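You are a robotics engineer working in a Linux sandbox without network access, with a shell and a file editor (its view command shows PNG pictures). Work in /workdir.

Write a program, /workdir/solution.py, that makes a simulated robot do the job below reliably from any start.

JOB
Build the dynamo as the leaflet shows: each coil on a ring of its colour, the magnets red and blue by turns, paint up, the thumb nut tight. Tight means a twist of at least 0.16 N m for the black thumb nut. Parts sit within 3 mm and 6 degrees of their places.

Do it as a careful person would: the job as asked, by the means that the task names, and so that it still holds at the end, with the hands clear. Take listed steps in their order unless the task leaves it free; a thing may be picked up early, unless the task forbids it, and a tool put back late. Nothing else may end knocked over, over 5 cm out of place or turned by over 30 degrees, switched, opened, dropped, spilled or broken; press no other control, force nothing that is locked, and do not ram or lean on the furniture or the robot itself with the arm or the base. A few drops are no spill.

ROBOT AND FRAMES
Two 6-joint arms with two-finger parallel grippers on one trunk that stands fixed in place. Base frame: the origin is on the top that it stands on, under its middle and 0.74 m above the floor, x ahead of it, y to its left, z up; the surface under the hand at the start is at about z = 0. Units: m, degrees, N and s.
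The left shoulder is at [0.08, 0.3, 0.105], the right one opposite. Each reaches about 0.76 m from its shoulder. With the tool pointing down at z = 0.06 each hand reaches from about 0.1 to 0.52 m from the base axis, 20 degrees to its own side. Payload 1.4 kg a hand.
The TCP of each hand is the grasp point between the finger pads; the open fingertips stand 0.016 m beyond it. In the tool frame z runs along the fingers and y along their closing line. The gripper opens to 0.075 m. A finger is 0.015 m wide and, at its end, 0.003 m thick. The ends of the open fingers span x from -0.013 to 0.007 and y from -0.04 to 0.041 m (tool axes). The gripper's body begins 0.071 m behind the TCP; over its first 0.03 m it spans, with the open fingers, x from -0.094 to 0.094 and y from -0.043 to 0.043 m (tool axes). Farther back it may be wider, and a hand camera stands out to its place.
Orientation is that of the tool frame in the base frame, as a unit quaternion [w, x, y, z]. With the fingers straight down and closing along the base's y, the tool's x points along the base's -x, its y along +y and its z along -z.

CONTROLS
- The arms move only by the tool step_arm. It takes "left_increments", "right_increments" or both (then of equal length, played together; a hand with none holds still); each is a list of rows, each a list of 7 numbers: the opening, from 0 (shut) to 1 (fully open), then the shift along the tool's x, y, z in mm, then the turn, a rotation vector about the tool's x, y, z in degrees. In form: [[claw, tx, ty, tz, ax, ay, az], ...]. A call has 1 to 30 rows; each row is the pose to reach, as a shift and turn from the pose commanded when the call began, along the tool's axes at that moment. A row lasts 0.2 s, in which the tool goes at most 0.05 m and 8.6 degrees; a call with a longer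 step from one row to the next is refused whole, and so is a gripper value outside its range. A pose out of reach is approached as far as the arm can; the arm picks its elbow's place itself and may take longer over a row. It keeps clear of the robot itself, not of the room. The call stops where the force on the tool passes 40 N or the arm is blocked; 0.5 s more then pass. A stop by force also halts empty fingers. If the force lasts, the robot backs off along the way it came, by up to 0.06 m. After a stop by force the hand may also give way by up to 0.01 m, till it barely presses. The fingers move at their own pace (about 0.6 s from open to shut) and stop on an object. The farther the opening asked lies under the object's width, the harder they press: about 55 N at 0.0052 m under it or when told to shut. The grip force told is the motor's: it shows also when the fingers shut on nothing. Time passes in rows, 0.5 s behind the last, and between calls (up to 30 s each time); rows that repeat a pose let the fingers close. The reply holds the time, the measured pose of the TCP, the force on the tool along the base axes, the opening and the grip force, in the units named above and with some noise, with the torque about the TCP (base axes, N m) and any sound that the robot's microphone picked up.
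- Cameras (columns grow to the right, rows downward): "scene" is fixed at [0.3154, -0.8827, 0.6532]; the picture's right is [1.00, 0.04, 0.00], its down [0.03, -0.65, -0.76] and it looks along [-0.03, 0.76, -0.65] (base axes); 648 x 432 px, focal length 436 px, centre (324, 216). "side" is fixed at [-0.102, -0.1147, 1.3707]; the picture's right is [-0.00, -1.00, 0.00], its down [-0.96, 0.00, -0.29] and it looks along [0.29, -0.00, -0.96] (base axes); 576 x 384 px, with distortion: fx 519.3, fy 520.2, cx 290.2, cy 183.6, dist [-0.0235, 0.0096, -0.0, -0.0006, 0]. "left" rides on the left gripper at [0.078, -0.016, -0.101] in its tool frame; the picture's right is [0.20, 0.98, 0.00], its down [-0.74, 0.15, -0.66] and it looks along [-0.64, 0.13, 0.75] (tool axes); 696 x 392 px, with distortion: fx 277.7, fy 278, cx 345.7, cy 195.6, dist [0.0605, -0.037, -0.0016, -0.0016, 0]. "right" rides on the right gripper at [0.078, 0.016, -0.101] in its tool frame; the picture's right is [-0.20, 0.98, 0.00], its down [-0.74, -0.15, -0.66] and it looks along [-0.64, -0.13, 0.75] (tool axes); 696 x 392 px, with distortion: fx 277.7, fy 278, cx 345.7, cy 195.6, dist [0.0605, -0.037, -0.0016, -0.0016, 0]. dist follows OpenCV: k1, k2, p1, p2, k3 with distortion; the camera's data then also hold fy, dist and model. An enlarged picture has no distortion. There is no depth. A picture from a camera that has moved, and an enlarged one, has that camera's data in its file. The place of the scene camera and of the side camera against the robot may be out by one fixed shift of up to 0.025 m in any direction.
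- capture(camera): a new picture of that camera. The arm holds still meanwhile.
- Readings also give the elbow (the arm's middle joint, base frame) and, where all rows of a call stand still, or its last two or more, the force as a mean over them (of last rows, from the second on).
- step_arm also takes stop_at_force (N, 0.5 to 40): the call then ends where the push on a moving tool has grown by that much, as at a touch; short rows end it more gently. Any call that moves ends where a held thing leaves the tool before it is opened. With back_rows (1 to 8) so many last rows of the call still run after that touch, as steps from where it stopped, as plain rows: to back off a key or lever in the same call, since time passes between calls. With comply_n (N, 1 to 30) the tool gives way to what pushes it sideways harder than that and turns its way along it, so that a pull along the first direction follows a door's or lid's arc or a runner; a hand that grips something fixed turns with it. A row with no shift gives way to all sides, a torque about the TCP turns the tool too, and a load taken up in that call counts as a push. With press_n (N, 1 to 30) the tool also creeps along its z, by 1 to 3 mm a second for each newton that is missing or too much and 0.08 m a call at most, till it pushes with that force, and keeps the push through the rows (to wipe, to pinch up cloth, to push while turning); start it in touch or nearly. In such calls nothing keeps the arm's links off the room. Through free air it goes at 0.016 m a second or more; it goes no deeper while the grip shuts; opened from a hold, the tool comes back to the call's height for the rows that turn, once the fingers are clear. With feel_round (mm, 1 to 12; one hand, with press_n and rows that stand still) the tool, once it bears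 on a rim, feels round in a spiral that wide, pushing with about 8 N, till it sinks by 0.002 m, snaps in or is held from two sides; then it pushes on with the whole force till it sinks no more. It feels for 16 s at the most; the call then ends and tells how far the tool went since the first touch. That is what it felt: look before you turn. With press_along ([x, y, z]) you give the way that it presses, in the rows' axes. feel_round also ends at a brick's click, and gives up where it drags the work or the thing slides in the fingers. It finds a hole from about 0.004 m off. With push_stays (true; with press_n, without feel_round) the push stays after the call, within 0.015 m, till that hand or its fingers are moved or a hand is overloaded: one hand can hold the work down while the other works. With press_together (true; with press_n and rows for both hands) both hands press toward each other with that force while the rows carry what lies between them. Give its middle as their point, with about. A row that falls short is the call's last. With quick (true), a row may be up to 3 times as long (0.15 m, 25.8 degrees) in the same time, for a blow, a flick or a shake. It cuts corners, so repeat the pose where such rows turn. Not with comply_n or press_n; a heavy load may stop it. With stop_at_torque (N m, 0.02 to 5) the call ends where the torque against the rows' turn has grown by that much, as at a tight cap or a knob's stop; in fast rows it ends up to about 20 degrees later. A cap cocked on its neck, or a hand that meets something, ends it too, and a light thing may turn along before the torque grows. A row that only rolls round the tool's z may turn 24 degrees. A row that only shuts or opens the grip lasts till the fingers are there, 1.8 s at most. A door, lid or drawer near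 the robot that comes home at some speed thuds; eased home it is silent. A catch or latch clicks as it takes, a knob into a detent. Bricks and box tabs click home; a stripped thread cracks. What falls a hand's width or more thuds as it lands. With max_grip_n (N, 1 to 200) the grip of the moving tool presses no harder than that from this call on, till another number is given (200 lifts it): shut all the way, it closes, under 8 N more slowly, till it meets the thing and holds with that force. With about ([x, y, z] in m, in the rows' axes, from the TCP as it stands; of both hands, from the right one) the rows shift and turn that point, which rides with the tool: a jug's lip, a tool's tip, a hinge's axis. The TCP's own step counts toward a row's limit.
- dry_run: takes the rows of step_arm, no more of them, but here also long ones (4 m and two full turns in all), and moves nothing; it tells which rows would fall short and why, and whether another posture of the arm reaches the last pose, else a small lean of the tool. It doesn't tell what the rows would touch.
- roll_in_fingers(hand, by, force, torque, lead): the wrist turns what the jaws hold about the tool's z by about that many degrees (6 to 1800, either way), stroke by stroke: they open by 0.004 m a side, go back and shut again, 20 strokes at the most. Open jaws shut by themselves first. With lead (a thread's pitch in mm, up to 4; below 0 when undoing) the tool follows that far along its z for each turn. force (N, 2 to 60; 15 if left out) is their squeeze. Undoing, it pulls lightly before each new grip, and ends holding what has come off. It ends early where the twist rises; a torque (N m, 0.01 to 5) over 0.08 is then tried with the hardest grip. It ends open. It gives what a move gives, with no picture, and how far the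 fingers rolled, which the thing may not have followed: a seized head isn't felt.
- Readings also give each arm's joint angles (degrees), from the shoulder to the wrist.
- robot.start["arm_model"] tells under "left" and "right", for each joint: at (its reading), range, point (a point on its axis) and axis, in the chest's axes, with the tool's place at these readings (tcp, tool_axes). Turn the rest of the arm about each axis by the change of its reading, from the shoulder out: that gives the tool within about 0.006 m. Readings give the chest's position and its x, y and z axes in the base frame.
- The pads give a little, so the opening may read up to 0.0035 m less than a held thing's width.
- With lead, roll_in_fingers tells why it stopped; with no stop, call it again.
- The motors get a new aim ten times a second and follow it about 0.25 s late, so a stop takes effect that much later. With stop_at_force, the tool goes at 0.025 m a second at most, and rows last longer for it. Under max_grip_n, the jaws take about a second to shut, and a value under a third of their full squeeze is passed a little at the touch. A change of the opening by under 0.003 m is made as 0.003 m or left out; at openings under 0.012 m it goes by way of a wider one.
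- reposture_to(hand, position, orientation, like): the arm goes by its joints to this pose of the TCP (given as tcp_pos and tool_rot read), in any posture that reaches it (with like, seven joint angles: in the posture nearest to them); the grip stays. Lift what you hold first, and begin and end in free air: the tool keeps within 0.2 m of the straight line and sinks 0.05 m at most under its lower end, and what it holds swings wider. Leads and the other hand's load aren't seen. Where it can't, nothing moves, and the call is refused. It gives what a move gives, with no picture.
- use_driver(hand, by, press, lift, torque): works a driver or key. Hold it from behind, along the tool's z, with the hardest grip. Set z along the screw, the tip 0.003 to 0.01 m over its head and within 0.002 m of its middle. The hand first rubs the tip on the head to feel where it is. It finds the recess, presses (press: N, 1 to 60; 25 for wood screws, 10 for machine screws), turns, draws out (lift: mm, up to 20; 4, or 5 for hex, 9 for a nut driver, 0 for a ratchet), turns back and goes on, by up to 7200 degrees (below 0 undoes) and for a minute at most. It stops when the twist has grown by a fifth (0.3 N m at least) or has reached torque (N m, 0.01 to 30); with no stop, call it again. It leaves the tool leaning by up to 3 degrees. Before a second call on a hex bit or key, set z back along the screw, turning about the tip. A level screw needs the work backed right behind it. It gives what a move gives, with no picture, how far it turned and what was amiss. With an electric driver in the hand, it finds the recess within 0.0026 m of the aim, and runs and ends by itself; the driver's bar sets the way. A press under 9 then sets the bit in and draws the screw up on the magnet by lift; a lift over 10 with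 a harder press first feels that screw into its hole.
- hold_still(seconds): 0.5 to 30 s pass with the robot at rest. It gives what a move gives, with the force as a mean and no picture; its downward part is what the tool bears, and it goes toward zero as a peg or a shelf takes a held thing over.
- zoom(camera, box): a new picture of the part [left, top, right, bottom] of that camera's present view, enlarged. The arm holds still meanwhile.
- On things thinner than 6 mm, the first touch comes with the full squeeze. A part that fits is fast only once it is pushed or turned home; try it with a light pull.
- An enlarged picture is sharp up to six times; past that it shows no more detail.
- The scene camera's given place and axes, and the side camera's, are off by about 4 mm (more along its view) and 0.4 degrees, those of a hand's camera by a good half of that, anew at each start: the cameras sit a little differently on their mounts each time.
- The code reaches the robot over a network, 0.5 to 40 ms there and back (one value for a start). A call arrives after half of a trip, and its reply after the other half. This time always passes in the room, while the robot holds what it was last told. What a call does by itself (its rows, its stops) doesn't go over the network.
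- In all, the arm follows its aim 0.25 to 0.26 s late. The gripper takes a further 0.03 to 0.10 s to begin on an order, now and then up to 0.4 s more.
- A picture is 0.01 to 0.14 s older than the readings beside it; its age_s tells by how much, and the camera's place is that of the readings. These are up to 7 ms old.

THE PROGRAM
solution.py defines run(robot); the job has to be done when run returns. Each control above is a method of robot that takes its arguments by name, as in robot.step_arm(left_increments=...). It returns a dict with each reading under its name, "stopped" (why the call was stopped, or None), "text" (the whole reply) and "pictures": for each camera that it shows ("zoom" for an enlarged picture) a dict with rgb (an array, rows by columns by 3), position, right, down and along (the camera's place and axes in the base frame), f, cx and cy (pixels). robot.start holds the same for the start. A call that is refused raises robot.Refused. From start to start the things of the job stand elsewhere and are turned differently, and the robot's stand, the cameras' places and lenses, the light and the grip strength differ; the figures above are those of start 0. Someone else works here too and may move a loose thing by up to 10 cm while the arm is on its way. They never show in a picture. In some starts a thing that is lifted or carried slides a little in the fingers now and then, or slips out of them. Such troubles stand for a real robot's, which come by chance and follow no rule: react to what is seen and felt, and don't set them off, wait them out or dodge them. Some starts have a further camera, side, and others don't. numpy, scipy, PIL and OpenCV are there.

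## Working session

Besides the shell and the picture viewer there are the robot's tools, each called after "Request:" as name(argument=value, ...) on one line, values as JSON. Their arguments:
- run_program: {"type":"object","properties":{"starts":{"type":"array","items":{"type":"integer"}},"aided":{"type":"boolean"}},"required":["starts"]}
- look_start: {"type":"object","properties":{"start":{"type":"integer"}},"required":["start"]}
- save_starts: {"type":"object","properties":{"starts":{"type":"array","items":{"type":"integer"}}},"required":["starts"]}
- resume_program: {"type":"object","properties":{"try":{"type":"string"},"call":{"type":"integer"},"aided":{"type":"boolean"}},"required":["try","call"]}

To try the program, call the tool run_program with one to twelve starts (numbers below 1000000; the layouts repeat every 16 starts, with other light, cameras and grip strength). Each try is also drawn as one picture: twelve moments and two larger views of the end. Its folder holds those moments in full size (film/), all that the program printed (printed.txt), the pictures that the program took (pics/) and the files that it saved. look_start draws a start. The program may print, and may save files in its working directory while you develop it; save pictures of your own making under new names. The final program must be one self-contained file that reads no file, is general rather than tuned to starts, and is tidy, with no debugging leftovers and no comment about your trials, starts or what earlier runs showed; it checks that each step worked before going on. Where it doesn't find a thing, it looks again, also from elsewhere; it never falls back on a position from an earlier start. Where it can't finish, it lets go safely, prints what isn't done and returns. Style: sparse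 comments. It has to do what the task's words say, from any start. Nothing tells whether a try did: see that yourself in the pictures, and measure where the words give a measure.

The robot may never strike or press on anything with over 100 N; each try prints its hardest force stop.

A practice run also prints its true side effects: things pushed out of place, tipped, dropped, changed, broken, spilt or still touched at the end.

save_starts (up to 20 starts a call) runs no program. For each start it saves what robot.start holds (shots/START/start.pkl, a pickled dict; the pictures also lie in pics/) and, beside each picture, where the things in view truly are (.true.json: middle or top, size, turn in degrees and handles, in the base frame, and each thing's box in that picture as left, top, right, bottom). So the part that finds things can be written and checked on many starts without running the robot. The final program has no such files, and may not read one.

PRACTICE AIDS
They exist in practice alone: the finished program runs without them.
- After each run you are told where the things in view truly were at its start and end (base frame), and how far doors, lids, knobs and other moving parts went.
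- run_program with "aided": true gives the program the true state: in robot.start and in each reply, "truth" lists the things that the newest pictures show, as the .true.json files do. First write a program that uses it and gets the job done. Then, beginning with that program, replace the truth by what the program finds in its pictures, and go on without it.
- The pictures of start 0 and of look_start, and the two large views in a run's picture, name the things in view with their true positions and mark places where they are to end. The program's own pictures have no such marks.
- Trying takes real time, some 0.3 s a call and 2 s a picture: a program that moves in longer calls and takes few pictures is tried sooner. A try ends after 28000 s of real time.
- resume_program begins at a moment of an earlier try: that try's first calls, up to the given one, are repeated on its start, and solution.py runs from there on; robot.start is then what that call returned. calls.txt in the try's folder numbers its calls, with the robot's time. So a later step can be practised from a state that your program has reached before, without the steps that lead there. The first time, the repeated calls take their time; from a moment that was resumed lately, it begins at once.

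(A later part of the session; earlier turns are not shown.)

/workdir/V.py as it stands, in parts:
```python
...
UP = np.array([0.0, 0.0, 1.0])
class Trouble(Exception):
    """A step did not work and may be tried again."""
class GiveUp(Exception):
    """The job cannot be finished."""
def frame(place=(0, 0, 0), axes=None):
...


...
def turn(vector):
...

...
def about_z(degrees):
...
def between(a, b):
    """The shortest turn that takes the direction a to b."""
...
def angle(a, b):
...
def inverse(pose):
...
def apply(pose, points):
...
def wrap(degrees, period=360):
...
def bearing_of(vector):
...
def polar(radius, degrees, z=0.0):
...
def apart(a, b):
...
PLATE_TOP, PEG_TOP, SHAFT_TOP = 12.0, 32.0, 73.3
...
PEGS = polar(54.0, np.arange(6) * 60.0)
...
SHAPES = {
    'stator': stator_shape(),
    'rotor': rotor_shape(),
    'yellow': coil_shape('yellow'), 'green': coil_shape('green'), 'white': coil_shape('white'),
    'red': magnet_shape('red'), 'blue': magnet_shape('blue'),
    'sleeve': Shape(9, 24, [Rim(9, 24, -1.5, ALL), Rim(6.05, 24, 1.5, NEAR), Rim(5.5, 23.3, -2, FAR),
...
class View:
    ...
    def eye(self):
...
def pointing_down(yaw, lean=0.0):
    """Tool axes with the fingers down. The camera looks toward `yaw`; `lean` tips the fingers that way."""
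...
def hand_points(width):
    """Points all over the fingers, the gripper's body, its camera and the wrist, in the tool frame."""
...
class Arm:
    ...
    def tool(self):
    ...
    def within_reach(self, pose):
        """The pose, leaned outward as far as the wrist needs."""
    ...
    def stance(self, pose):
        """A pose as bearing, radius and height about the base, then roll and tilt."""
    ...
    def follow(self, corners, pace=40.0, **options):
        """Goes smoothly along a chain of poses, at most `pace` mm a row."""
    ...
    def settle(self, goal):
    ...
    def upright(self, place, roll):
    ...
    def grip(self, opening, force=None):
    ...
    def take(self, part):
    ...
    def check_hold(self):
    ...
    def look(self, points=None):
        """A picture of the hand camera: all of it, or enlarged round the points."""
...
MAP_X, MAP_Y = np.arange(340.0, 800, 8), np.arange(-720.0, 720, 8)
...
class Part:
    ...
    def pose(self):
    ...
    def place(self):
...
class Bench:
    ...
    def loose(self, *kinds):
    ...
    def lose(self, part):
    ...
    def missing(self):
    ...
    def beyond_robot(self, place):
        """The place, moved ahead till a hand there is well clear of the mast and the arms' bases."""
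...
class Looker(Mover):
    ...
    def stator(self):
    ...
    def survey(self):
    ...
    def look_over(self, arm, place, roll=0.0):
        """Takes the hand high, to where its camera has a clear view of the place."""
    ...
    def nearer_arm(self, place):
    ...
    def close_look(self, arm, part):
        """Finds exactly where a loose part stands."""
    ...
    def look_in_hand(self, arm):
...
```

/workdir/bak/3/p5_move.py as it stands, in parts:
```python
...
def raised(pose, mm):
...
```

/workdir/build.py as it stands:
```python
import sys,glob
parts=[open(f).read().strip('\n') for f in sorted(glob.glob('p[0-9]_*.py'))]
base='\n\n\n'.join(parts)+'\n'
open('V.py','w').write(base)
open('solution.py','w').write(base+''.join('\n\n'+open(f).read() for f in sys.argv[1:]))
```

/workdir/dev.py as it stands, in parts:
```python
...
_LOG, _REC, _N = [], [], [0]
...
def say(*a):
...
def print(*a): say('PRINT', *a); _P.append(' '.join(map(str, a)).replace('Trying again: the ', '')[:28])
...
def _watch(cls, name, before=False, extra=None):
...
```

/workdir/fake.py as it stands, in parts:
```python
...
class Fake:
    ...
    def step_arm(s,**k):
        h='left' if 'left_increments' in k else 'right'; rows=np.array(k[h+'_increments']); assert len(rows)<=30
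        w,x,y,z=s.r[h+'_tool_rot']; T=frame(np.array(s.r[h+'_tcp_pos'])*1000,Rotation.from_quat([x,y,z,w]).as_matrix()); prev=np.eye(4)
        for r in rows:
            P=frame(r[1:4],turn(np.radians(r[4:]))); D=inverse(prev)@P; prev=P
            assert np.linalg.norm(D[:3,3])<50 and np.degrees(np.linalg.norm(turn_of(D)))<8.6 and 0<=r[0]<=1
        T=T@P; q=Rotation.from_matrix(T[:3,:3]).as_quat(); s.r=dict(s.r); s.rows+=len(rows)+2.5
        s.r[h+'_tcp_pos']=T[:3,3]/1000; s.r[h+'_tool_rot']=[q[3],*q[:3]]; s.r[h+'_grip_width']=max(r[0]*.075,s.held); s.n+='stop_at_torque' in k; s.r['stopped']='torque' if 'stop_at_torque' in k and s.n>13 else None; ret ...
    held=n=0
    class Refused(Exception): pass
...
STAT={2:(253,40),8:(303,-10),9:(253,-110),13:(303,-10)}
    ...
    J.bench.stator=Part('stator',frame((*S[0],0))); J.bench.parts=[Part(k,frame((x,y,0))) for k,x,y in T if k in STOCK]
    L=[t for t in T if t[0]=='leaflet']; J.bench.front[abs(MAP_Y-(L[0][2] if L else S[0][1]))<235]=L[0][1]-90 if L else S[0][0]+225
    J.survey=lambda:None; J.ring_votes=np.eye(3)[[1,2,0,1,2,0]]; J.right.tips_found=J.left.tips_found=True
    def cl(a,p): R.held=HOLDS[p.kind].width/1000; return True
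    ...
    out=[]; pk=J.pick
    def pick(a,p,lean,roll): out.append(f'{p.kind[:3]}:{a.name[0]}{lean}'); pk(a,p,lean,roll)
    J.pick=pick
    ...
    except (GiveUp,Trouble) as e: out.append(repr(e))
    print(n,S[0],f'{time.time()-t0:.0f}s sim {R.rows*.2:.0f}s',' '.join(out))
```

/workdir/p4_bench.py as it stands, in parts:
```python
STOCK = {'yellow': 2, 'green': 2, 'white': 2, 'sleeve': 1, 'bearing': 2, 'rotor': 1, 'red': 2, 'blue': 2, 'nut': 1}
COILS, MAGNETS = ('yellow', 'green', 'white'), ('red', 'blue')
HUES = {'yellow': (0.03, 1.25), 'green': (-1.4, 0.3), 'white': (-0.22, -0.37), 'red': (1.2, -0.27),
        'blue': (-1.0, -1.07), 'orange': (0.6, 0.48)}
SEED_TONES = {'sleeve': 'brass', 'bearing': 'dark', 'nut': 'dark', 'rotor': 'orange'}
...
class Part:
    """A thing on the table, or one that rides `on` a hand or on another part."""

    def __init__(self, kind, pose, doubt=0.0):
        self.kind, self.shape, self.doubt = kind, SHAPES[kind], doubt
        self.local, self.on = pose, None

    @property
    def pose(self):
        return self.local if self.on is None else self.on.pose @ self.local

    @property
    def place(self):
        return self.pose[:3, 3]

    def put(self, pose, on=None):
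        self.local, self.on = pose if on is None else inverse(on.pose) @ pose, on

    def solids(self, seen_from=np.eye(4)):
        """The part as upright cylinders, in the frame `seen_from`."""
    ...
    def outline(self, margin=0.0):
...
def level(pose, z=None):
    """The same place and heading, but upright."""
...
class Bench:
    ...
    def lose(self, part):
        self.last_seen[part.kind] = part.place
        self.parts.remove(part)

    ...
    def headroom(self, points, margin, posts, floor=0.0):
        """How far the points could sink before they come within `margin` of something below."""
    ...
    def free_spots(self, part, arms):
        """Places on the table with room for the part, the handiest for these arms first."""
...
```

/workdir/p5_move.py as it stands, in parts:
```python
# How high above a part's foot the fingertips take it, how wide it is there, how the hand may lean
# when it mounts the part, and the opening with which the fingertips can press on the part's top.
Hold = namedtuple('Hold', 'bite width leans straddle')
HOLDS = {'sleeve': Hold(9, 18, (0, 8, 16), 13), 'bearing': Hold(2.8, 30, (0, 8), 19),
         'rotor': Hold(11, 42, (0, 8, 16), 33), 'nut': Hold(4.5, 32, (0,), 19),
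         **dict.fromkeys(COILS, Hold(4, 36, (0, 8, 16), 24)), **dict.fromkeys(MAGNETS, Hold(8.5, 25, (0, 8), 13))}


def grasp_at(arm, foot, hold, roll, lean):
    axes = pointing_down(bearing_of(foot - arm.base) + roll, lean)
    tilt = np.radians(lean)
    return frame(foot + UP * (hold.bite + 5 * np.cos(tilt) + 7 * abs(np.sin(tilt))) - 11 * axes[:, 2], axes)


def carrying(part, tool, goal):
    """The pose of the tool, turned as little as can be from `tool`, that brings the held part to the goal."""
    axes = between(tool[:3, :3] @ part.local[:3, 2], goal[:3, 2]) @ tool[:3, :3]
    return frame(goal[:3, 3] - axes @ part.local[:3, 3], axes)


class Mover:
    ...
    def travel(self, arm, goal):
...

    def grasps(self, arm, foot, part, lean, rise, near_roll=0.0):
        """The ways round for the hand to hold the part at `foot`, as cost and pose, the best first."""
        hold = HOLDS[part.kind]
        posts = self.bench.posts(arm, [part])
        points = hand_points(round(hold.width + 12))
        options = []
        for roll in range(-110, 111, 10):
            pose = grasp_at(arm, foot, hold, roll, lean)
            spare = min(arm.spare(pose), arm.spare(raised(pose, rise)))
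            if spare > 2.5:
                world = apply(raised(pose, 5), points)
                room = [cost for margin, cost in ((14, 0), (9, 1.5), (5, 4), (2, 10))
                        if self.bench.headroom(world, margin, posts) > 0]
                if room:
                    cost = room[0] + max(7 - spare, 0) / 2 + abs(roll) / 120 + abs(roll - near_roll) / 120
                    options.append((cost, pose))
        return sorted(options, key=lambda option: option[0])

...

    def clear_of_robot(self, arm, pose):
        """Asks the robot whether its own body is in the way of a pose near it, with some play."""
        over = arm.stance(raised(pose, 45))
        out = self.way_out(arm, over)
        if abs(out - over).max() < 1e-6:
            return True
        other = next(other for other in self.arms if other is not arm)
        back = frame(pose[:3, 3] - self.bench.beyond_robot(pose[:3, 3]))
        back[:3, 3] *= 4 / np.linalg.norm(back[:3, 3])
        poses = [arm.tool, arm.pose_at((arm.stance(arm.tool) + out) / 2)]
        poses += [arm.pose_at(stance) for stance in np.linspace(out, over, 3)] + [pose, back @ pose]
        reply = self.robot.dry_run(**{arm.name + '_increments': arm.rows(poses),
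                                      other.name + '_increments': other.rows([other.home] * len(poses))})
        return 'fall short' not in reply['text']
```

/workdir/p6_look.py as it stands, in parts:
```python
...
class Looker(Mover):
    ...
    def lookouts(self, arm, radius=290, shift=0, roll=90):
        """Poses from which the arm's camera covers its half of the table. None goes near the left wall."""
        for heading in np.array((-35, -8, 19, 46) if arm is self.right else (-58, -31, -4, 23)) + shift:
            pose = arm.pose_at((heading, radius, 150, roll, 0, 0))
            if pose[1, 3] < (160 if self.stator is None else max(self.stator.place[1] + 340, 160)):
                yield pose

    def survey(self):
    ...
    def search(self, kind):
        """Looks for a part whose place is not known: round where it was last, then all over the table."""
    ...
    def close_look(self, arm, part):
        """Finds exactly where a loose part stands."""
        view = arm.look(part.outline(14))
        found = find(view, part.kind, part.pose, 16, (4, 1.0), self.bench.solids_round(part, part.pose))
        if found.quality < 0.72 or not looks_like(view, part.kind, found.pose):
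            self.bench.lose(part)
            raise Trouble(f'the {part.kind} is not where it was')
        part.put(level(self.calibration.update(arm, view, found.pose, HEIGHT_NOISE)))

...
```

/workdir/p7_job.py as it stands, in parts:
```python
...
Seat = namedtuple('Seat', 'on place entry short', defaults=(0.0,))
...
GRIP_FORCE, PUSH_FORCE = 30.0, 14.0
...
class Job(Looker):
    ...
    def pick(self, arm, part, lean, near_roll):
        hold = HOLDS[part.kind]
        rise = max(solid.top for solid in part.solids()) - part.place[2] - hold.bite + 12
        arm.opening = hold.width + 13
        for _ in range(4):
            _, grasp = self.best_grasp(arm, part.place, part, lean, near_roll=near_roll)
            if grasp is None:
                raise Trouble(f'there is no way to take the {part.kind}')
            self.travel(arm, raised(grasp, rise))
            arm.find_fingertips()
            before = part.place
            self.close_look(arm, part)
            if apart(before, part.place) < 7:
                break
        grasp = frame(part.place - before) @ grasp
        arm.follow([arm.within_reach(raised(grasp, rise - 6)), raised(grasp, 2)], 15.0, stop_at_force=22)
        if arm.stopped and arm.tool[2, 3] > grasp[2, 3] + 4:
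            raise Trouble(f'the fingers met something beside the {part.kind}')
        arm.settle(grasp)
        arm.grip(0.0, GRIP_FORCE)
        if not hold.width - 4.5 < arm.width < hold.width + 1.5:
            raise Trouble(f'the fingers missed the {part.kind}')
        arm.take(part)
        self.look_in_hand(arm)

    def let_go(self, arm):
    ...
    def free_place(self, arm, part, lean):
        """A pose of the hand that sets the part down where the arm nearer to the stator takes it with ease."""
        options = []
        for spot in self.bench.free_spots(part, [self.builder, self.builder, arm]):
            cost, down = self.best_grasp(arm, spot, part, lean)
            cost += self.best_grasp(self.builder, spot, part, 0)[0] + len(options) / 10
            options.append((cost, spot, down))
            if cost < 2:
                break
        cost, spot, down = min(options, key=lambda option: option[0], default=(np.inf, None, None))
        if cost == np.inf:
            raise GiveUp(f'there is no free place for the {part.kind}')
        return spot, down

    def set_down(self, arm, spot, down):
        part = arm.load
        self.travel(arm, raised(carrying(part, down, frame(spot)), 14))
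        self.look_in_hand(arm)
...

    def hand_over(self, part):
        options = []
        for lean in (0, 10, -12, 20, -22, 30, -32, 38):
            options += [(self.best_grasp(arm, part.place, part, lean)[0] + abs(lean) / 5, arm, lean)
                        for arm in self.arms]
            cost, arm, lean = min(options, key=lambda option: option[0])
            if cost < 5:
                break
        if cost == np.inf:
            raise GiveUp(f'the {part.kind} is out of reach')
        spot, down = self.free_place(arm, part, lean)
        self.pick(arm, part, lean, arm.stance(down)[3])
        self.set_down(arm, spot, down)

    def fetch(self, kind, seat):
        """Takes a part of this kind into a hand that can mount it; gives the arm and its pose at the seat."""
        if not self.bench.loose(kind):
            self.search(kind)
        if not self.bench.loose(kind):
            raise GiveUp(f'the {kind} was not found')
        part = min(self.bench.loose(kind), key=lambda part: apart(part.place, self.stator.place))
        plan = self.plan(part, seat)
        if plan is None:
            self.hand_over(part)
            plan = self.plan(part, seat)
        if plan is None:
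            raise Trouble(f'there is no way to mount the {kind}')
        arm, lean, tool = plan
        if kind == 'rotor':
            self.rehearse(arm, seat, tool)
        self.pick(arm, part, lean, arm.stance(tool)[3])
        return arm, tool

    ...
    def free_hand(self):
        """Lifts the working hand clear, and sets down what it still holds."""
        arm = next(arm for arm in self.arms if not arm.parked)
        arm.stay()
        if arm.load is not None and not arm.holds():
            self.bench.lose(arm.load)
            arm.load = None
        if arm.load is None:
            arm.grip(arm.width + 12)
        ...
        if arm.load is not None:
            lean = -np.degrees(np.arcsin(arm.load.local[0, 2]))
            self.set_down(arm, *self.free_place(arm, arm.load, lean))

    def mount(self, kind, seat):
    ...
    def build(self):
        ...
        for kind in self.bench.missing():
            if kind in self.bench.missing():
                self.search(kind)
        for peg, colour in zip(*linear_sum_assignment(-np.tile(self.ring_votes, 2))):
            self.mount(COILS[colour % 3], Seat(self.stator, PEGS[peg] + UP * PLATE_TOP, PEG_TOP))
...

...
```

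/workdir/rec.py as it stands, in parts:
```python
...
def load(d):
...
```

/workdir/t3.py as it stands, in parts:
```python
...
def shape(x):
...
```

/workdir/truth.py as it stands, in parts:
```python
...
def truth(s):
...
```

View /workdir/v/a.png

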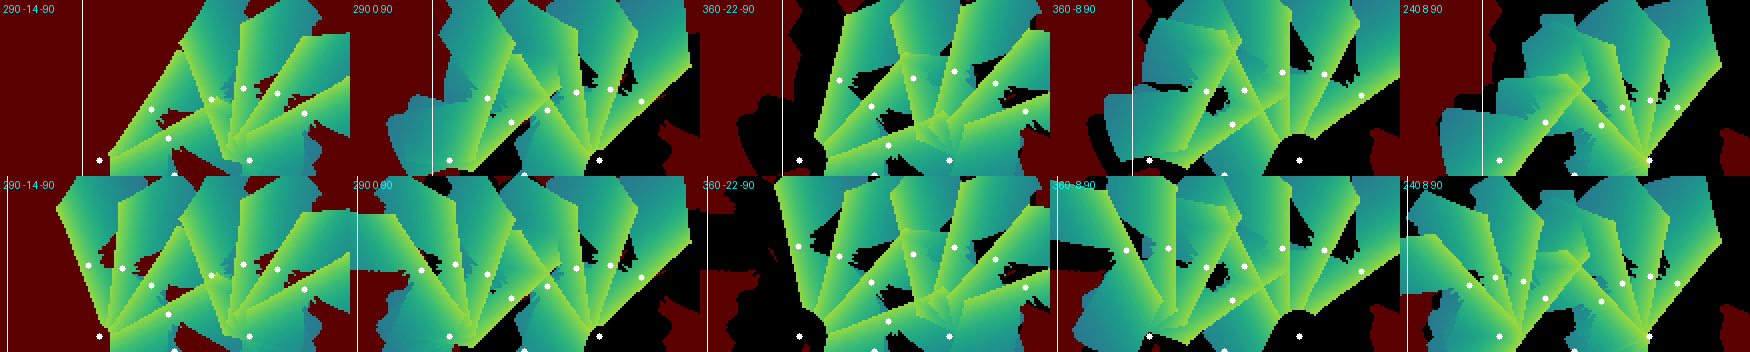

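```bash
cd /workdir && python3 - <<'E'
def sub(f,a,b,n=1):
    s=open(f).read(); assert s.count(a)>=1,(f,a); assert n!=1 or s.count(a)==1,(f,a,s.count(a)); open(f,'w').write(s.replace(a,b))
sub('p6_look.py','''                yield pose
''','''                yield frame(self.bench.beyond_robot(pose[:3, 3]), pose[:3, :3])
''')
sub('p7_job.py','''            raise GiveUp(f'the {part.kind} is out of reach')
''','''            self.bench.lose(part)
            raise Trouble(f'the {part.kind} is out of reach')
''')
sub('p7_job.py','''        if not self.bench.loose(kind):
            self.search(kind)
''','''        if kind in self.bench.missing():
            self.search(kind)
''')
sub('fake.py',"""    L=[t for t in T if t[0]=='leaflet']; J.bench.front[abs(MAP_Y-(L[0][2] if L else S[0][1]))<235]=L[0][1]-90 if L else S[0][0]+225
""","""    lx,ly=LEAF[n]; J.bench.front[:]=lx+190; J.bench.front[abs(MAP_Y-ly)<214]=lx; R.leaf=(lx,ly); R.clear=(999,); R.what=''
""")
sub('fake.py',"STAT={","LEAF={0:(515,-105),1:(523,-154),2:(470,132),3:(514,-111),4:(530,40),5:(516,130),6:(523,35),7:(466,-26),8:(509,-77),9:(474,-114),10:(500,-15),11:(509,-90),12:(508,-89),13:(513,61),14:(525,-35),15:(520,-40)}\nSTAT={")
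sub('fake.py',"""<8.6 and 0<=r[0]<=1
""","""<8.6 and 0<=r[0]<=1
            W=apply(T@P,hand_points(round(max(r[0]*75,s.held*1000)))); a=np.clip(((W[:,0]-s.leaf[0])*.58+W[:,2]*.81),0,326); Q=np.stack([s.leaf[0]+a*.58,np.clip(W[:,1],s.leaf[1]-210,s.leaf[1]+210),a*.81],1)
            s.clear=min(s.clear,(round(np.linalg.norm(W-Q,axis=1).min()),s.what))
""")
sub('fake.py',"out.append(f'{p.kind[:3]}:{a.name[0]}{lean}');","out.append(f'{p.kind[:3]}:{a.name[0]}{lean}'); R.what=f'{p.kind}{p.place[:2].round()}';")
sub('fake.py',"print(n,S[0],","print(n,R.clear,")
E
python3 build.py; export OMP_NUM_THREADS=1; (python3 fake.py 0 1 2 3 4 5 6 7 > v/f1.txt 2>&1 &  python3 fake.py 8 9 10 11 12 13 14 15 > v/f2.txt 2>&1; wait); cat v/f1.txt v/f2.txt
```

```text
0 (30, 'yellow[455.  11.]') 3s sim 412s gre:r0 whi:r0 yel:r0 gre:l0 whi:l16 yel:r0 sle:l16 bea:r0 rot:r0 bea:l0 bea:r0 red:r0 red:r0 blu:r0 blu:r0 nut:r0
1 (27, 'bearing[503.  92.]') 4s sim 431s gre:r0 whi:r0 yel:r0 gre:l0 gre:r0 whi:r0 yel:r16 sle:r0 bea:r20 bea:r0 rot:r0 bea:l0 bea:r0 red:r0 red:r0 blu:r0 blu:r0 nut:r0
2 (17, 'bearing[428. 325.]') 3s sim 408s gre:r0 whi:l0 yel:l0 gre:l0 whi:l0 yel:l0 sle:l0 bea:l0 rot:r0 bea:l0 red:l0 red:r0 blu:r0 blu:r0 nut:r0
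3 (28, 'white[466.  17.]') 4s sim 423s gre:r0 whi:r0 yel:l0 gre:l0 whi:l16 yel:r0 sle:l16 bea:l0 bea:r0 rot:r0 bea:l0 bea:r0 red:r0 red:r0 blu:r0 blu:r0 nut:r0
4 (33, 'white[448. 179.]') 4s sim 437s gre:l0 whi:l0 yel:l0 gre:l0 whi:l0 yel:l0 sle:l0 bea:l0 rot:r16 bea:l20 bea:l0 red:l0 red:l0 blu:r0 blu:l0 blu:r0 nut:r0 nut:l0
5 (17, 'sleeve[526. 369.]') 3s sim 418s gre:l0 whi:l0 yel:l0 gre:l0 whi:l0 yel:l0 sle:l0 bea:l0 rot:r16 bea:l0 red:l0 red:l0 blu:l0 blu:r0 nut:r0 nut:l0
6 (29, 'bearing[497. 332.]') 3s sim 414s gre:l0 whi:r0 yel:l0 gre:l0 whi:l0 yel:l0 sle:r0 bea:l0 rot:r0 bea:l0 red:r0 red:r0 blu:r0 blu:r0 nut:r0
7 (28, 'sleeve[421.   9.]') 3s sim 405s gre:r0 whi:r0 yel:r0 gre:l0 whi:l0 yel:l0 sle:r8 bea:r0 rot:r0 bea:l0 red:r0 red:r0 blu:r0 blu:r0 nut:r0
8 (30, 'green[508. 189.]') 3s sim 408s gre:l0 whi:l0 yel:l0 gre:l0 whi:l0 yel:l0 sle:l0 bea:r0 rot:r0 bea:l0 red:r0 red:r0 blu:l0 blu:r0 nut:r0
9 (29, 'bearing[387. -80.]') 3s sim 402s gre:r0 whi:r0 yel:l0 gre:l0 whi:r0 yel:l16 sle:r0 bea:r0 rot:r0 bea:r0 red:r0 red:r0 blu:r0 blu:r0 nut:r0
10 (29, 'bearing[467. 257.]') 3s sim 403s gre:l0 whi:l0 yel:l0 gre:l0 whi:l0 yel:l0 sle:l0 bea:l0 rot:r0 bea:l0 red:r0 red:r0 blu:l0 blu:r0 nut:r0
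11 (23, 'yellow[453.  87.]') 3s sim 418s gre:r0 whi:r0 yel:l0 gre:l0 whi:r0 yel:r0 sle:l16 bea:r0 rot:r0 bea:l0 bea:r0 red:r0 red:r0 blu:r0 blu:r0 nut:r0
12 (27, 'yellow[430.  87.]') 3s sim 410s gre:r0 whi:r0 yel:l0 gre:l0 whi:r0 yel:r0 sle:l16 bea:r0 rot:r0 bea:r0 red:r0 red:r0 blu:r0 blu:r0 nut:r0
13 (17, 'bearing[471.  75.]') 3s sim 399s gre:l0 whi:l0 yel:l0 gre:l0 whi:l0 yel:l0 sle:l0 bea:l0 rot:r0 bea:l0 red:r0 red:r0 blu:r0 blu:r0 nut:r0
14 (30, 'green[461. 252.]') 3s sim 406s gre:l0 whi:l0 yel:l0 gre:l0 whi:l0 yel:l0 sle:r0 bea:l0 rot:r0 bea:l0 red:r0 red:r0 blu:r0 blu:r0 nut:r0
15 (27, 'sleeve[475. -39.]') 3s sim 403s gre:l0 whi:l16 yel:l0 gre:l0 whi:l0 yel:l0 sle:r0 bea:l0 rot:r0 bea:l0 red:r0 red:r0 blu:r0 blu:r0 nut:r0
```

```bash
cd /workdir
python3 - <<'E'
def sub(f,a,b,n=1):
    s=open(f).read(); assert s.count(a)>=1,(f,a); assert n!=1 or s.count(a)==1,(f,a,s.count(a)); open(f,'w').write(s.replace(a,b))
sub('p4_bench.py',"COILS, MAGNETS = ('yellow', 'green', 'white'), ('red', 'blue')\n","COILS, MAGNETS = ('yellow', 'green', 'white'), ('red', 'blue')\nREVERSIBLE = COILS + ('sleeve', 'bearing')\n")
sub('p4_bench.py','''    def put(self, pose, on=None):''','''    @property
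    def middle(self):
        return apply(self.pose, UP * (17 if self.kind == 'rotor' else self.shape.height / 2))

    def put(self, pose, on=None):''')
sub('p5_move.py','''def grasp_at(arm, foot, hold, roll, lean):
    axes = pointing_down(bearing_of(foot - arm.base) + roll, lean)
    tilt = np.radians(lean)
    return frame(foot + UP * (hold.bite + 5 * np.cos(tilt) + 7 * abs(np.sin(tilt))) - 11 * axes[:, 2], axes)
''','''LEANS = range(-32, 39, 7)


def pinching(arm, point, roll, lean):
    axes = pointing_down(bearing_of(point - arm.base) + roll, lean)
    return frame(point - 11 * axes[:, 2], axes)


def tip_depth(lean):
    return 5 * np.cos(np.radians(lean)) + 7 * abs(np.sin(np.radians(lean)))
''')
s=open('p5_move.py').read()
a=s.index('    def grasps(self'); b=s.index('    def clear_of_robot(')
s=s[:a]+'''    def grasp_cost(self, arm, pose, part, rise, posts):
        """How tight it is for the joints and among the other things; infinite if it cannot be done."""
        spare = min(arm.spare(pose), arm.spare(raised(pose, rise)))
        if spare > 2.5:
            points = apply(raised(pose, 5), hand_points(HOLDS[part.kind].width + 12))
            for margin, cost in ((14, 0), (9, 1.5), (5, 4), (2, 10)):
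                if self.bench.headroom(points, margin, posts) > 0:
                    return cost + max(7 - spare, 0) / 2
        return np.inf

    def best_grasp(self, arm, foot, part, lean, rise=20.0, near_roll=0.0):
        """The best way round for the hand to hold the part upright at `foot`, as cost and pose."""
        posts = self.bench.posts(arm, [part])
        options = []
        for roll in range(-110, 111, 10):
            pose = pinching(arm, foot + UP * (HOLDS[part.kind].bite + tip_depth(lean)), roll, lean)
            options.append((self.grasp_cost(arm, pose, part, rise, posts) + (abs(roll) + abs(roll - near_roll)) / 120, pose))
        for cost, pose in sorted(options, key=lambda option: option[0]):
            if cost < np.inf and self.clear_of_robot(arm, pose):
                return cost, pose
        return np.inf, None

    def turnovers(self, part):
        """Ways to take a fallen part and tip it by leaning the hand: cost, arm, grasp and last lean."""
        axis, middle = part.pose[:3, 2], part.middle
        period = 180 if part.kind in REVERSIBLE else 360
        options = []
        for arm in self.arms:
            posts = self.bench.posts(arm, [part])
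            heading = bearing_of(middle - arm.base)
            rolls = [wrap(bearing_of(axis) + side - heading) for side in (0, 180, -12, 168, 12, 192)]
            for roll in range(-105, 106, 15) if abs(axis[2]) > 0.95 else rolls:
                pitch = np.degrees(np.arctan2(axis @ polar(1, heading + roll), axis[2]))
                skew = abs(axis @ polar(1, heading + roll + 90))
                for lean in LEANS:
                    grasp = pinching(arm, np.append(middle[:2], max(middle[2], tip_depth(lean) + 1.5)), roll, lean)
                    cost = self.grasp_cost(arm, grasp, part, 30, posts) + 15 * skew
                    for last in LEANS:
                        # Let go near one of its stable attitudes, the part falls the rest of the way.
                        tilt = abs(wrap(pitch + lean - last, period))
                        fall = abs(wrap(tilt, 90))
                        if cost < np.inf and fall < 27:
                            worth = cost + 12 * round(tilt / 90) + fall / 4 + (abs(lean) + abs(last)) / 15
                            options.append((worth, arm, grasp, last))
        return sorted(options, key=lambda option: option[0])

'''+s[b:]
open('p5_move.py','w').write(s)
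sub('p7_job.py','''        grasp = frame(part.place - before) @ grasp
        arm.follow([arm.within_reach(raised(grasp, rise - 6)), raised(grasp, 2)], 15.0, stop_at_force=22)
        if arm.stopped and arm.tool[2, 3] > grasp[2, 3] + 4:
            raise Trouble(f'the fingers met something beside the {part.kind}')
        arm.settle(grasp)
        arm.grip(0.0, GRIP_FORCE)
        if not hold.width - 4.5 < arm.width < hold.width + 1.5:
            raise Trouble(f'the fingers missed the {part.kind}')
        arm.take(part)
        self.look_in_hand(arm)
''','''        self.close_on(arm, part, frame(part.place - before) @ grasp, rise)
        self.look_in_hand(arm)

    def close_on(self, arm, part, grasp, rise):
        arm.follow([arm.within_reach(raised(grasp, rise - 6)), raised(grasp, 2)], 15.0, stop_at_force=22)
        if arm.stopped and arm.tool[2, 3] > grasp[2, 3] + 4:
            raise Trouble(f'the fingers met something beside the {part.kind}')
        arm.settle(grasp)
        arm.grip(0.0, GRIP_FORCE)
        if not -4.5 < arm.width - HOLDS[part.kind].width < 1.5:
            raise Trouble(f'the fingers missed the {part.kind}')
        arm.take(part)
''')
sub('p7_job.py','''    def hand_over(self, part):''','''    def lay_down(self, arm, spot, down):
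        """Lowers the held part to the table as it sits in the fingers, upright or not, and lets go."""
        part = arm.load
        change = frame(axes=down[:3, :3]) @ inverse(arm.tool)
        lowest = np.append(apply(change, part.middle)[:2], apply(change, part.outline())[:, 2].min())
        down = frame(spot - lowest, down[:3, :3])
        self.travel(arm, raised(down, 14))
        arm.follow([raised(down, -3)], 5.0, stop_at_force=PUSH_FORCE)
        arm.check_hold()
        self.let_go(arm)
        self.bench.lose(part)

    def turn_over(self, part):
        """Takes a fallen part from where it lies and puts it on the table, upright or nearer to that."""
        for _, arm, grasp, lean in self.turnovers(part)[:30]:
            spot, down = self.free_place(arm, part, lean)
            if down is not None and self.clear_of_robot(arm, grasp):
                break
        else:
            raise Trouble(f'there is no way to take the fallen {part.kind}')
        arm.opening = HOLDS[part.kind].width + 16
        self.travel(arm, raised(grasp, 38))
        self.close_on(arm, part, grasp, 38)
        self.bench.parts.append(part)
        self.lay_down(arm, spot, down)

    def hand_over(self, part):''')
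sub('p7_job.py','''        cost, spot, down = min(options, key=lambda option: option[0], default=(np.inf, None, None))
        if cost == np.inf:
            raise GiveUp(f'there is no free place for the {part.kind}')
        return spot, down

    def set_down(self, arm, spot, down):
        part = arm.load
''','''        return min(options, key=lambda option: option[0], default=(np.inf, None, None))[1:]

    def set_down(self, arm, spot, down):
        part = arm.load
''')
E
grep -n "free_place" p7_job.py
```

```text
64:    def free_place(self, arm, part, lean):
99:            spot, down = self.free_place(arm, part, lean)
121:        spot, down = self.free_place(arm, part, lean)
281:            self.set_down(arm, *self.free_place(arm, arm.load, lean))
```

```bash
cd /workdir && python3 - <<'E'
def sub(f,a,b,n=1):
    s=open(f).read(); assert s.count(a)>=1,(f,a); assert n!=1 or s.count(a)==1,(f,a,s.count(a)); open(f,'w').write(s.replace(a,b))
s=open('p7_job.py').read()
a=s.index('    def free_place(self'); b=s.index('    def fetch(')
s=s[:a]+'''    def free_place(self, arm, part, lean):
        """A spot where the arm nearer to the stator takes the part with ease, and this hand's pose there."""
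        options = []
        for spot in self.bench.free_spots(part, [self.builder, self.builder, arm]):
            cost, down = self.best_grasp(arm, spot, part, lean)
            cost += self.best_grasp(self.builder, spot, part, 0)[0] + len(options) / 10
            if cost < np.inf:
                options.append((cost, spot, down))
            if cost < 2:
                break
        return min(options, key=lambda option: option[0])[1:] if options else None

    def set_down(self, arm, spot, down):
        """Lowers the held part to the table, upright or not, and lets go."""
        part = arm.load
        if angle(down[:3, :3] @ part.local[:3, 2], UP) < 12:
            down = carrying(part, down, frame(spot))
        change = frame(axes=down[:3, :3]) @ inverse(arm.tool)
        lowest = np.append(apply(change, part.middle)[:2], apply(change, part.outline())[:, 2].min())
        down = frame(spot - lowest, down[:3, :3])
        self.travel(arm, raised(down, 14))
        arm.follow([raised(down, -3)], 5.0, stop_at_force=PUSH_FORCE)
        arm.check_hold()
        self.let_go(arm)
        if angle(part.pose[:3, 2], UP) < 12:
            part.put(level(part.pose, 0))
        else:
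            self.bench.lose(part)

    def hand_over(self, part):
        options = []
        for lean in (0, 10, -12, 20, -22, 30, -32, 38):
            options += [(self.best_grasp(arm, part.place, part, lean)[0] + abs(lean) / 5, arm, lean)
                        for arm in self.arms]
            cost, arm, lean = min(options, key=lambda option: option[0])
            if cost < 5:
                break
        place = self.free_place(arm, part, lean) if cost < np.inf else None
        if place is None:
            self.bench.lose(part)
            raise Trouble(f'the {part.kind} is out of reach')
        self.pick(arm, part, lean, arm.stance(place[1])[3])
        self.set_down(arm, *place)

    def turn_over(self, part):
        """Takes a fallen part from where it lies and puts it on the table, upright or nearer to that."""
        place_for = lru_cache(None)(lambda arm, lean: self.free_place(arm, part, lean))
        for _, arm, grasp, lean in self.turnovers(part):
            if place_for(arm, lean) and self.clear_of_robot(arm, grasp):
                break
        else:
            raise Trouble(f'there is no way to take the fallen {part.kind}')
        arm.opening = HOLDS[part.kind].width + 16
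        self.travel(arm, raised(grasp, 38))
        self.close_on(arm, part, grasp, 38)
        self.bench.parts.append(part)
        self.set_down(arm, *place_for(arm, lean))

'''+s[b:]
open('p7_job.py','w').write(s)
sub('p7_job.py','''            lean = -np.degrees(np.arcsin(arm.load.local[0, 2]))
            self.set_down(arm, *self.free_place(arm, arm.load, lean))
''','''            lean = np.clip(-np.degrees(np.arcsin(arm.load.local[0, 2])), LEANS[0], LEANS[-1])
            place = self.free_place(arm, arm.load, lean) or self.free_place(arm, arm.load, 0)
            if place is None:
                raise GiveUp(f'there is no free place for the {arm.load.kind}')
            self.set_down(arm, *place)
''')
sub('p5_move.py','''mounts the part, and the opening with which the fingertips can press on the part's top.
''','''mounts the part, and the opening with which the fingertips can press on the part's top.
''')
sub('p5_move.py','''Hold(8.5, 25, (0, 8), 13))}


LEANS = range(-32, 39, 7)
''','''Hold(8.5, 25, (0, 8), 13))}
LEANS = range(-32, 39, 7)
''')
sub('p4_bench.py','''        self.last_seen[part.kind] = part.place
''','''        self.last_seen[part.kind] = part.middle
''')
E
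cat > x_drop.py <<'E'
# dev: topple and drop parts, take pictures
_SETS = []
def _truth(J):
    t = next(r.get('truth') for n, k, r in reversed(_REC) if not isinstance(r, str) and r.get('truth'))
    return t['things'] if isinstance(t, dict) else t
_NAMES = {'yellow': 'yellow coil', 'green': 'green coil', 'white': 'white coil', 'sleeve': 'brass shaft sleeve', 'bearing': 'rotor bearing', 'rotor': 'magnet rotor', 'red': 'red rotor magnet', 'blue': 'blue rotor magnet', 'nut': 'black thumb nut'}
def _where(J, kind, near):
    c = [t for t in _truth(J) if t['name'] == _NAMES[kind] and all(apart(np.array(t['centre']) * 1000 + J.shift, p.place) > 16 for p in J.bench.parts if p.kind == kind)]
    if not c: return None, None
    t = min(c, key=lambda t: apart(np.array(t['centre']) * 1000 + J.shift, near))
    return np.array(t['centre']) * 1000 + J.shift, t['tilt']
def _shots(J, kind, near, guess=None):
    arm = J.nearer_arm(near); views = []
    for roll in (0, 60, -60):
        J.look_over(arm, near, roll)
        for zoom in (0, 1):
            if zoom:
                place, tilt = _where(J, kind, near)
                if place is None: continue
            v = arm.look(polar(SHAPES[kind].radius + 40, np.arange(0, 360, 45)) + place if zoom else None)
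            views.append(dict(call=_N[0], zoom=zoom, pose=v.pose, focal=v.focal, centre=v.centre, lens=v.lens, wood=v.wood, blind=np.packbits(v.blind)))
    place, tilt = _where(J, kind, near)
    say('SHOTS', kind, near, place, tilt)
    _SETS.append(dict(kind=kind, near=near, place=place, tilt=tilt, guess=guess, views=views, shift=J.shift, truth=_truth(J), parts=[(p.kind, p.pose) for p in J.bench.parts + [J.stator]], front=J.bench.front))
    _pk.dump(_SETS, open('drops.pkl', 'wb'))
    return place, tilt
def _note(J, kind, place):
    if place is not None:
        p = Part(kind, frame((*place[:2], max(place[2] - 8, 0)))); p.on = J.origin; J.bench.parts.append(p)
def _build(J):
    J.survey()
    S = [t for t in _truth(J) if 'stator' in t['name']][0]
    J.shift = (J.stator.place - np.array(S['centre']) * 1000) * (1, 1, 0)
    J.origin = Part('stator', np.eye(4))
    rng = np.random.default_rng(int(J.stator.place[1] * 1000) % 9973)
    pairs = list(zip(*linear_sum_assignment(-np.tile(J.ring_votes, 2))))
    for peg, colour in pairs[:rng.integers(1, 4)]:
        J.mount(COILS[colour % 3], Seat(J.stator, PEGS[peg] + UP * PLATE_TOP, PEG_TOP))
    def choose(kinds):
        c = J.bench.loose(*kinds)
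        return min(c, key=lambda p: min(abs(apart(p.place, a.base) - 290) for a in J.arms)) if c else None
    for kinds, steps in ((MAGNETS, 2), (('nut',), 2), (COILS, 1), (('sleeve',), 1)):
        try:
            part = choose(kinds); kind = part.kind
            arm = J.nearer_arm(part.place)
            for _ in range(2):
                J.look_over(arm, part.place); J.close_look(arm, part)
            J.bench.parts.remove(part)
            pose = part.pose; h = part.shape.height
            for step in range(steps):
                liar = Part(kind, pose @ frame(UP * h, turn([np.pi, 0, 0])))
                rev = globals()['REVERSIBLE']; globals()['REVERSIBLE'] = ()
                try: J.turn_over(liar)
                finally: globals()['REVERSIBLE'] = rev
                if liar in J.bench.parts: J.bench.parts.remove(liar)
                axis = -liar.pose[:3, 2]
                place, tilt = _shots(J, kind, liar.middle, axis)
                if place is None: break
                axis = axis * (1, 1, 0); axis /= np.linalg.norm(axis)
                pose = frame(place - axis * h / 2, between(UP, axis))
                if not 60 < tilt < 120: break
            _note(J, kind, place)
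        except (Trouble, GiveUp) as e:
            print('x', e); J.free_hand()
    for kinds in (COILS, ('bearing',), MAGNETS, COILS, ('rotor',)):
        try:
            part = choose(kinds); kind = part.kind
            arm = min(J.arms, key=lambda a: J.best_grasp(a, part.place, part, 0)[0] + apart(a.base, J.stator.place) / 40)
            J.pick(arm, part, 0, 0)
            spot = J.stator.place + polar(rng.uniform(25, 75) + 40 * (kind == 'rotor'), bearing_of(arm.base - J.stator.place) + rng.uniform(-70, 70))
            z = 100 if kind == 'rotor' or apart(spot, J.stator.place) < 45 else rng.uniform(72, 95)
            J.travel(arm, arm.upright(spot + UP * z, np.clip(arm.stance(arm.tool)[3], -40, 40)))
            near = part.middle; arm.load = None; J.bench.parts.remove(part)
            arm.grip(arm.width + 14)
            place, tilt = _shots(J, kind, near)
            _note(J, kind, place)
        except (Trouble, GiveUp) as e:
            print('x', e); J.free_hand()
Job.build = _build
_watch(Job, 'turn_over', True)
E
python3 build.py dev.py x_drop.py && python3 fake.py 1 4 && cat > t15.py <<'E'
# planning-only check of turn_over
import sys; sys.argv=sys.argv[:1]
from fake import *
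rng=np.random.default_rng(0)
for k in range(24):
    n=int(rng.integers(16)); R=Fake(n); J=Job(R); T=truth(n); S=[t[1:] for t in T if t[0]=='stator'] or [STAT[n]]
    J.bench.stator=Part('stator',frame((*S[0],0))); J.bench.parts=[Part(k,frame((x,y,0))) for k,x,y in T if k in STOCK]
    lx,ly=LEAF[n]; J.bench.front[:]=lx+190; J.bench.front[abs(MAP_Y-ly)<214]=lx; R.leaf=(lx,ly); R.clear=(999,); R.what=''
    p=[q for q in J.bench.parts if q.kind not in('rotor','bearing')][rng.integers(11)]; J.bench.parts.remove(p); sh=p.shape; R.held=HOLDS[p.kind].width/1000
    tilt=180 if p.kind in MAGNETS+('nut',) and k%2 else 90; out=[]; t0=time.time(); place=p.place
    for step in range(4):
        A=about_z(rng.uniform(0,360) if step==0 else bearing_of(p.pose[:3,2]))@turn([0,np.radians(tilt),0]); c=np.array([*p.middle[:2],sh.radius if tilt==90 else sh.height/2])
        p=Part(p.kind,frame(c-A[:,2]*sh.height/2,A))
        try: J.turn_over(p)
        except Trouble as e: out.append(str(e)); break
        t=angle(p.pose[:3,2],UP); out.append(f'{t:.0f}'); tilt=round(t/90)*90
        if p in J.bench.parts: J.bench.parts.remove(p)
        if tilt==0 or tilt==180 and p.kind in REVERSIBLE: break
    print(n,p.kind,place,out,f'{time.time()-t0:.1f}s')
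E
python3 t15.py
```

```text
1 (27, 'bearing[503.  92.]') 3s sim 431s gre:r0 whi:r0 yel:r0 gre:l0 gre:r0 whi:r0 yel:r16 sle:r0 bea:r20 bea:r0 rot:r0 bea:l0 bea:r0 red:r0 red:r0 blu:r0 blu:r0 nut:r0
4 (30, 'white[448. 179.]') 3s sim 434s gre:l0 whi:l0 yel:l0 gre:l0 whi:l0 yel:l0 sle:l0 bea:l0 rot:r16 bea:l20 bea:l0 red:l0 red:l0 blu:r0 blu:l0 blu:r0 nut:r0 nut:l0
13 sleeve [265. 153.   0.] ['20'] 0.2s
4 blue [ 238. -258.    0.] ['110', '90', '90', '90'] 0.7s
2 white [199. 251.   0.] ['20'] 0.2s
8 red [ 217. -135.    0.] ['110', '20'] 0.5s
10 red [157. -98.   0.] ['20'] 0.2s
4 white [240. 268.   0.] ['160'] 0.2s
6 white [432. 192.   0.] ['160'] 0.2s
12 white [188.  26.   0.] ['160'] 0.2s
1 yellow [307. 146.   0.] ['20'] 0.2s
1 green [379. 158.   0.] ['20'] 0.1s
6 blue [ 259. -358.    0.] ['20'] 0.2s
0 sleeve [438.  72.   0.] ['20'] 0.2s
4 red [194. -91.   0.] ['20'] 0.2s
7 yellow [206. 108.   0.] ['160'] 0.2s
6 sleeve [465.   0.   0.] ['20'] 0.2s
13 sleeve [265. 153.   0.] ['20'] 0.2s
14 blue [ 335. -403.    0.] ['20'] 0.2s
13 red [ 165. -181.    0.] ['110', '90', '90', '90'] 0.6s
6 red [121. -41.   0.] ['20'] 0.2s
1 yellow [415.  22.   0.] ['20'] 0.2s
10 red [ 191. -173.    0.] ['20'] 0.2s
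11 red [ 270. -318.    0.] ['110', '90', '90', '90'] 0.6s
12 nut [ 508. -483.    0.] ['90', '90', '90', '90'] 0.5s
4 green [174. 134.   0.] ['20'] 0.2s
```

```bash
cd /workdir && python3 - <<'E'
def sub(f,a,b,n=1):
    s=open(f).read(); assert s.count(a)>=1,(f,a); assert n!=1 or s.count(a)==1,(f,a,s.count(a)); open(f,'w').write(s.replace(a,b))
sub('p5_move.py','LEANS = range(-32, 39, 7)\n','LEANS, ROLLS, SIDEWAYS = range(-32, 39, 7), range(-110, 111, 10), (-90, -80, 80, 90)\n')
sub('p5_move.py','rise=20.0, near_roll=0.0):','rise=20.0, near_roll=0.0, rolls=ROLLS):')
sub('p5_move.py','''        for roll in range(-110, 111, 10):
            pose = pinching''','''        for roll in rolls:
            pose = pinching''')
sub('p5_move.py','for roll in range(-105, 106, 15) if abs','for roll in ROLLS if abs')
sub('p7_job.py','def free_place(self, arm, part, lean):','def free_place(self, arm, part, lean, rolls=ROLLS):')
sub('p7_job.py','cost, down = self.best_grasp(arm, spot, part, lean)','cost, down = self.best_grasp(arm, spot, part, lean, rolls=rolls)')
sub('p7_job.py','self.free_place(arm, part, lean))\n        for _','self.free_place(arm, part, lean, SIDEWAYS))\n        for _')
E
python3 build.py dev.py x_drop.py; sed -i 's/range(24)/range(60)/' t15.py; python3 t15.py | awk '{$1="";print}' | sed 's/\[[^]]*\]//' | awk '{$1=""; $NF=""; print}' | sort | uniq -c; python3 -c "
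import pickle; s=pickle.load(open('shots/0/start.pkl','rb')); m=s['arm_model']['right']; print({k:v for k,v in m.items() if k in('range','at')})"
```

```text
      8  ['110', '20'] 
      1  ['110', '90', '90', '20'] 
      1  ['110', '90', '90', '90'] 
     16  ['160'] 
     31  ['20'] 
      3  ['90', '20'] 
{'at': [0.3, 24.72, 0.0, 72.93, 82.07, 89.74, 0.39], 'range': [[-148.0, 173.0], [-88.0, 118.0], [0.0, 0.0], [2.0, 175.0], [-88.0, 88.0], [2.0, 178.0], [-118.0, 118.0]]}
```

```bash
cd /workdir && python3 - <<'E'
def sub(f,a,b,n=1):
    s=open(f).read(); assert s.count(a)>=1,(f,a); assert n!=1 or s.count(a)==1,(f,a,s.count(a)); open(f,'w').write(s.replace(a,b))
sub('p5_move.py','''                    for last in LEANS:
                        # Let go near one of its stable attitudes, the part falls the rest of the way.
                        tilt = abs(wrap(pitch + lean - last, period))
                        fall = abs(wrap(tilt, 90))
                        if cost < np.inf and fall < 27:
                            worth = cost + 12 * round(tilt / 90) + fall / 4 + (abs(lean) + abs(last)) / 15
                            options.append((worth, arm, grasp, last))
        return sorted(options, key=lambda option: option[0])
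''','''                    options += [(cost + landing_cost(part, pitch + lean - last) + (abs(lean) + abs(last)) / 15,
                                 arm, grasp, last) for last in LEANS if cost < np.inf]
        return sorted(options, key=lambda option: option[0])
''')
sub('p5_move.py','''        period = 180 if part.kind in REVERSIBLE else 360
''','')
sub('p5_move.py','''def carrying(part''','''def landing_cost(part, tilt):
    """Let go at this tilt, a part falls upright, on its side or upside down: ever more work is left."""
    tilt = abs(wrap(tilt, 180 if part.kind in REVERSIBLE else 360))
    beyond = min(tilt, 180 - tilt) - np.degrees(np.arctan2(part.shape.radius, part.shape.height / 2))
    rest = 90 if beyond > 0 else 180 * round(tilt / 180)
    return rest / 6 + abs(tilt - rest) / 6 + max(18 - abs(beyond), 0) / 2


def carrying(part''')
E
python3 build.py dev.py x_drop.py; sed -i "s/tilt=round(t\/90)\*90/tilt=90 if min(t,180-t)>np.degrees(np.arctan2(sh.radius,sh.height\/2)) else round(t\/180)*180/" t15.py; python3 t15.py | awk '{$1="";print}' | sed 's/\[[^]]*\]//' | awk '{$NF=""; print}' | sed 's/red\|blue/mag/; s/yellow\|green\|white/coil/' | sort | uniq -c
```

```text
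     14 coil ['160'] 
     11 coil ['20'] 
      6 mag ['110', '20'] 
      3 mag ['110', '27'] 
     13 mag ['20'] 
      1 nut ['110', '20'] 
      3 nut ['20'] 
      2 nut ['34'] 
      1 nut ['90', '20'] 
      2 sleeve ['160'] 
      4 sleeve ['20'] 
```

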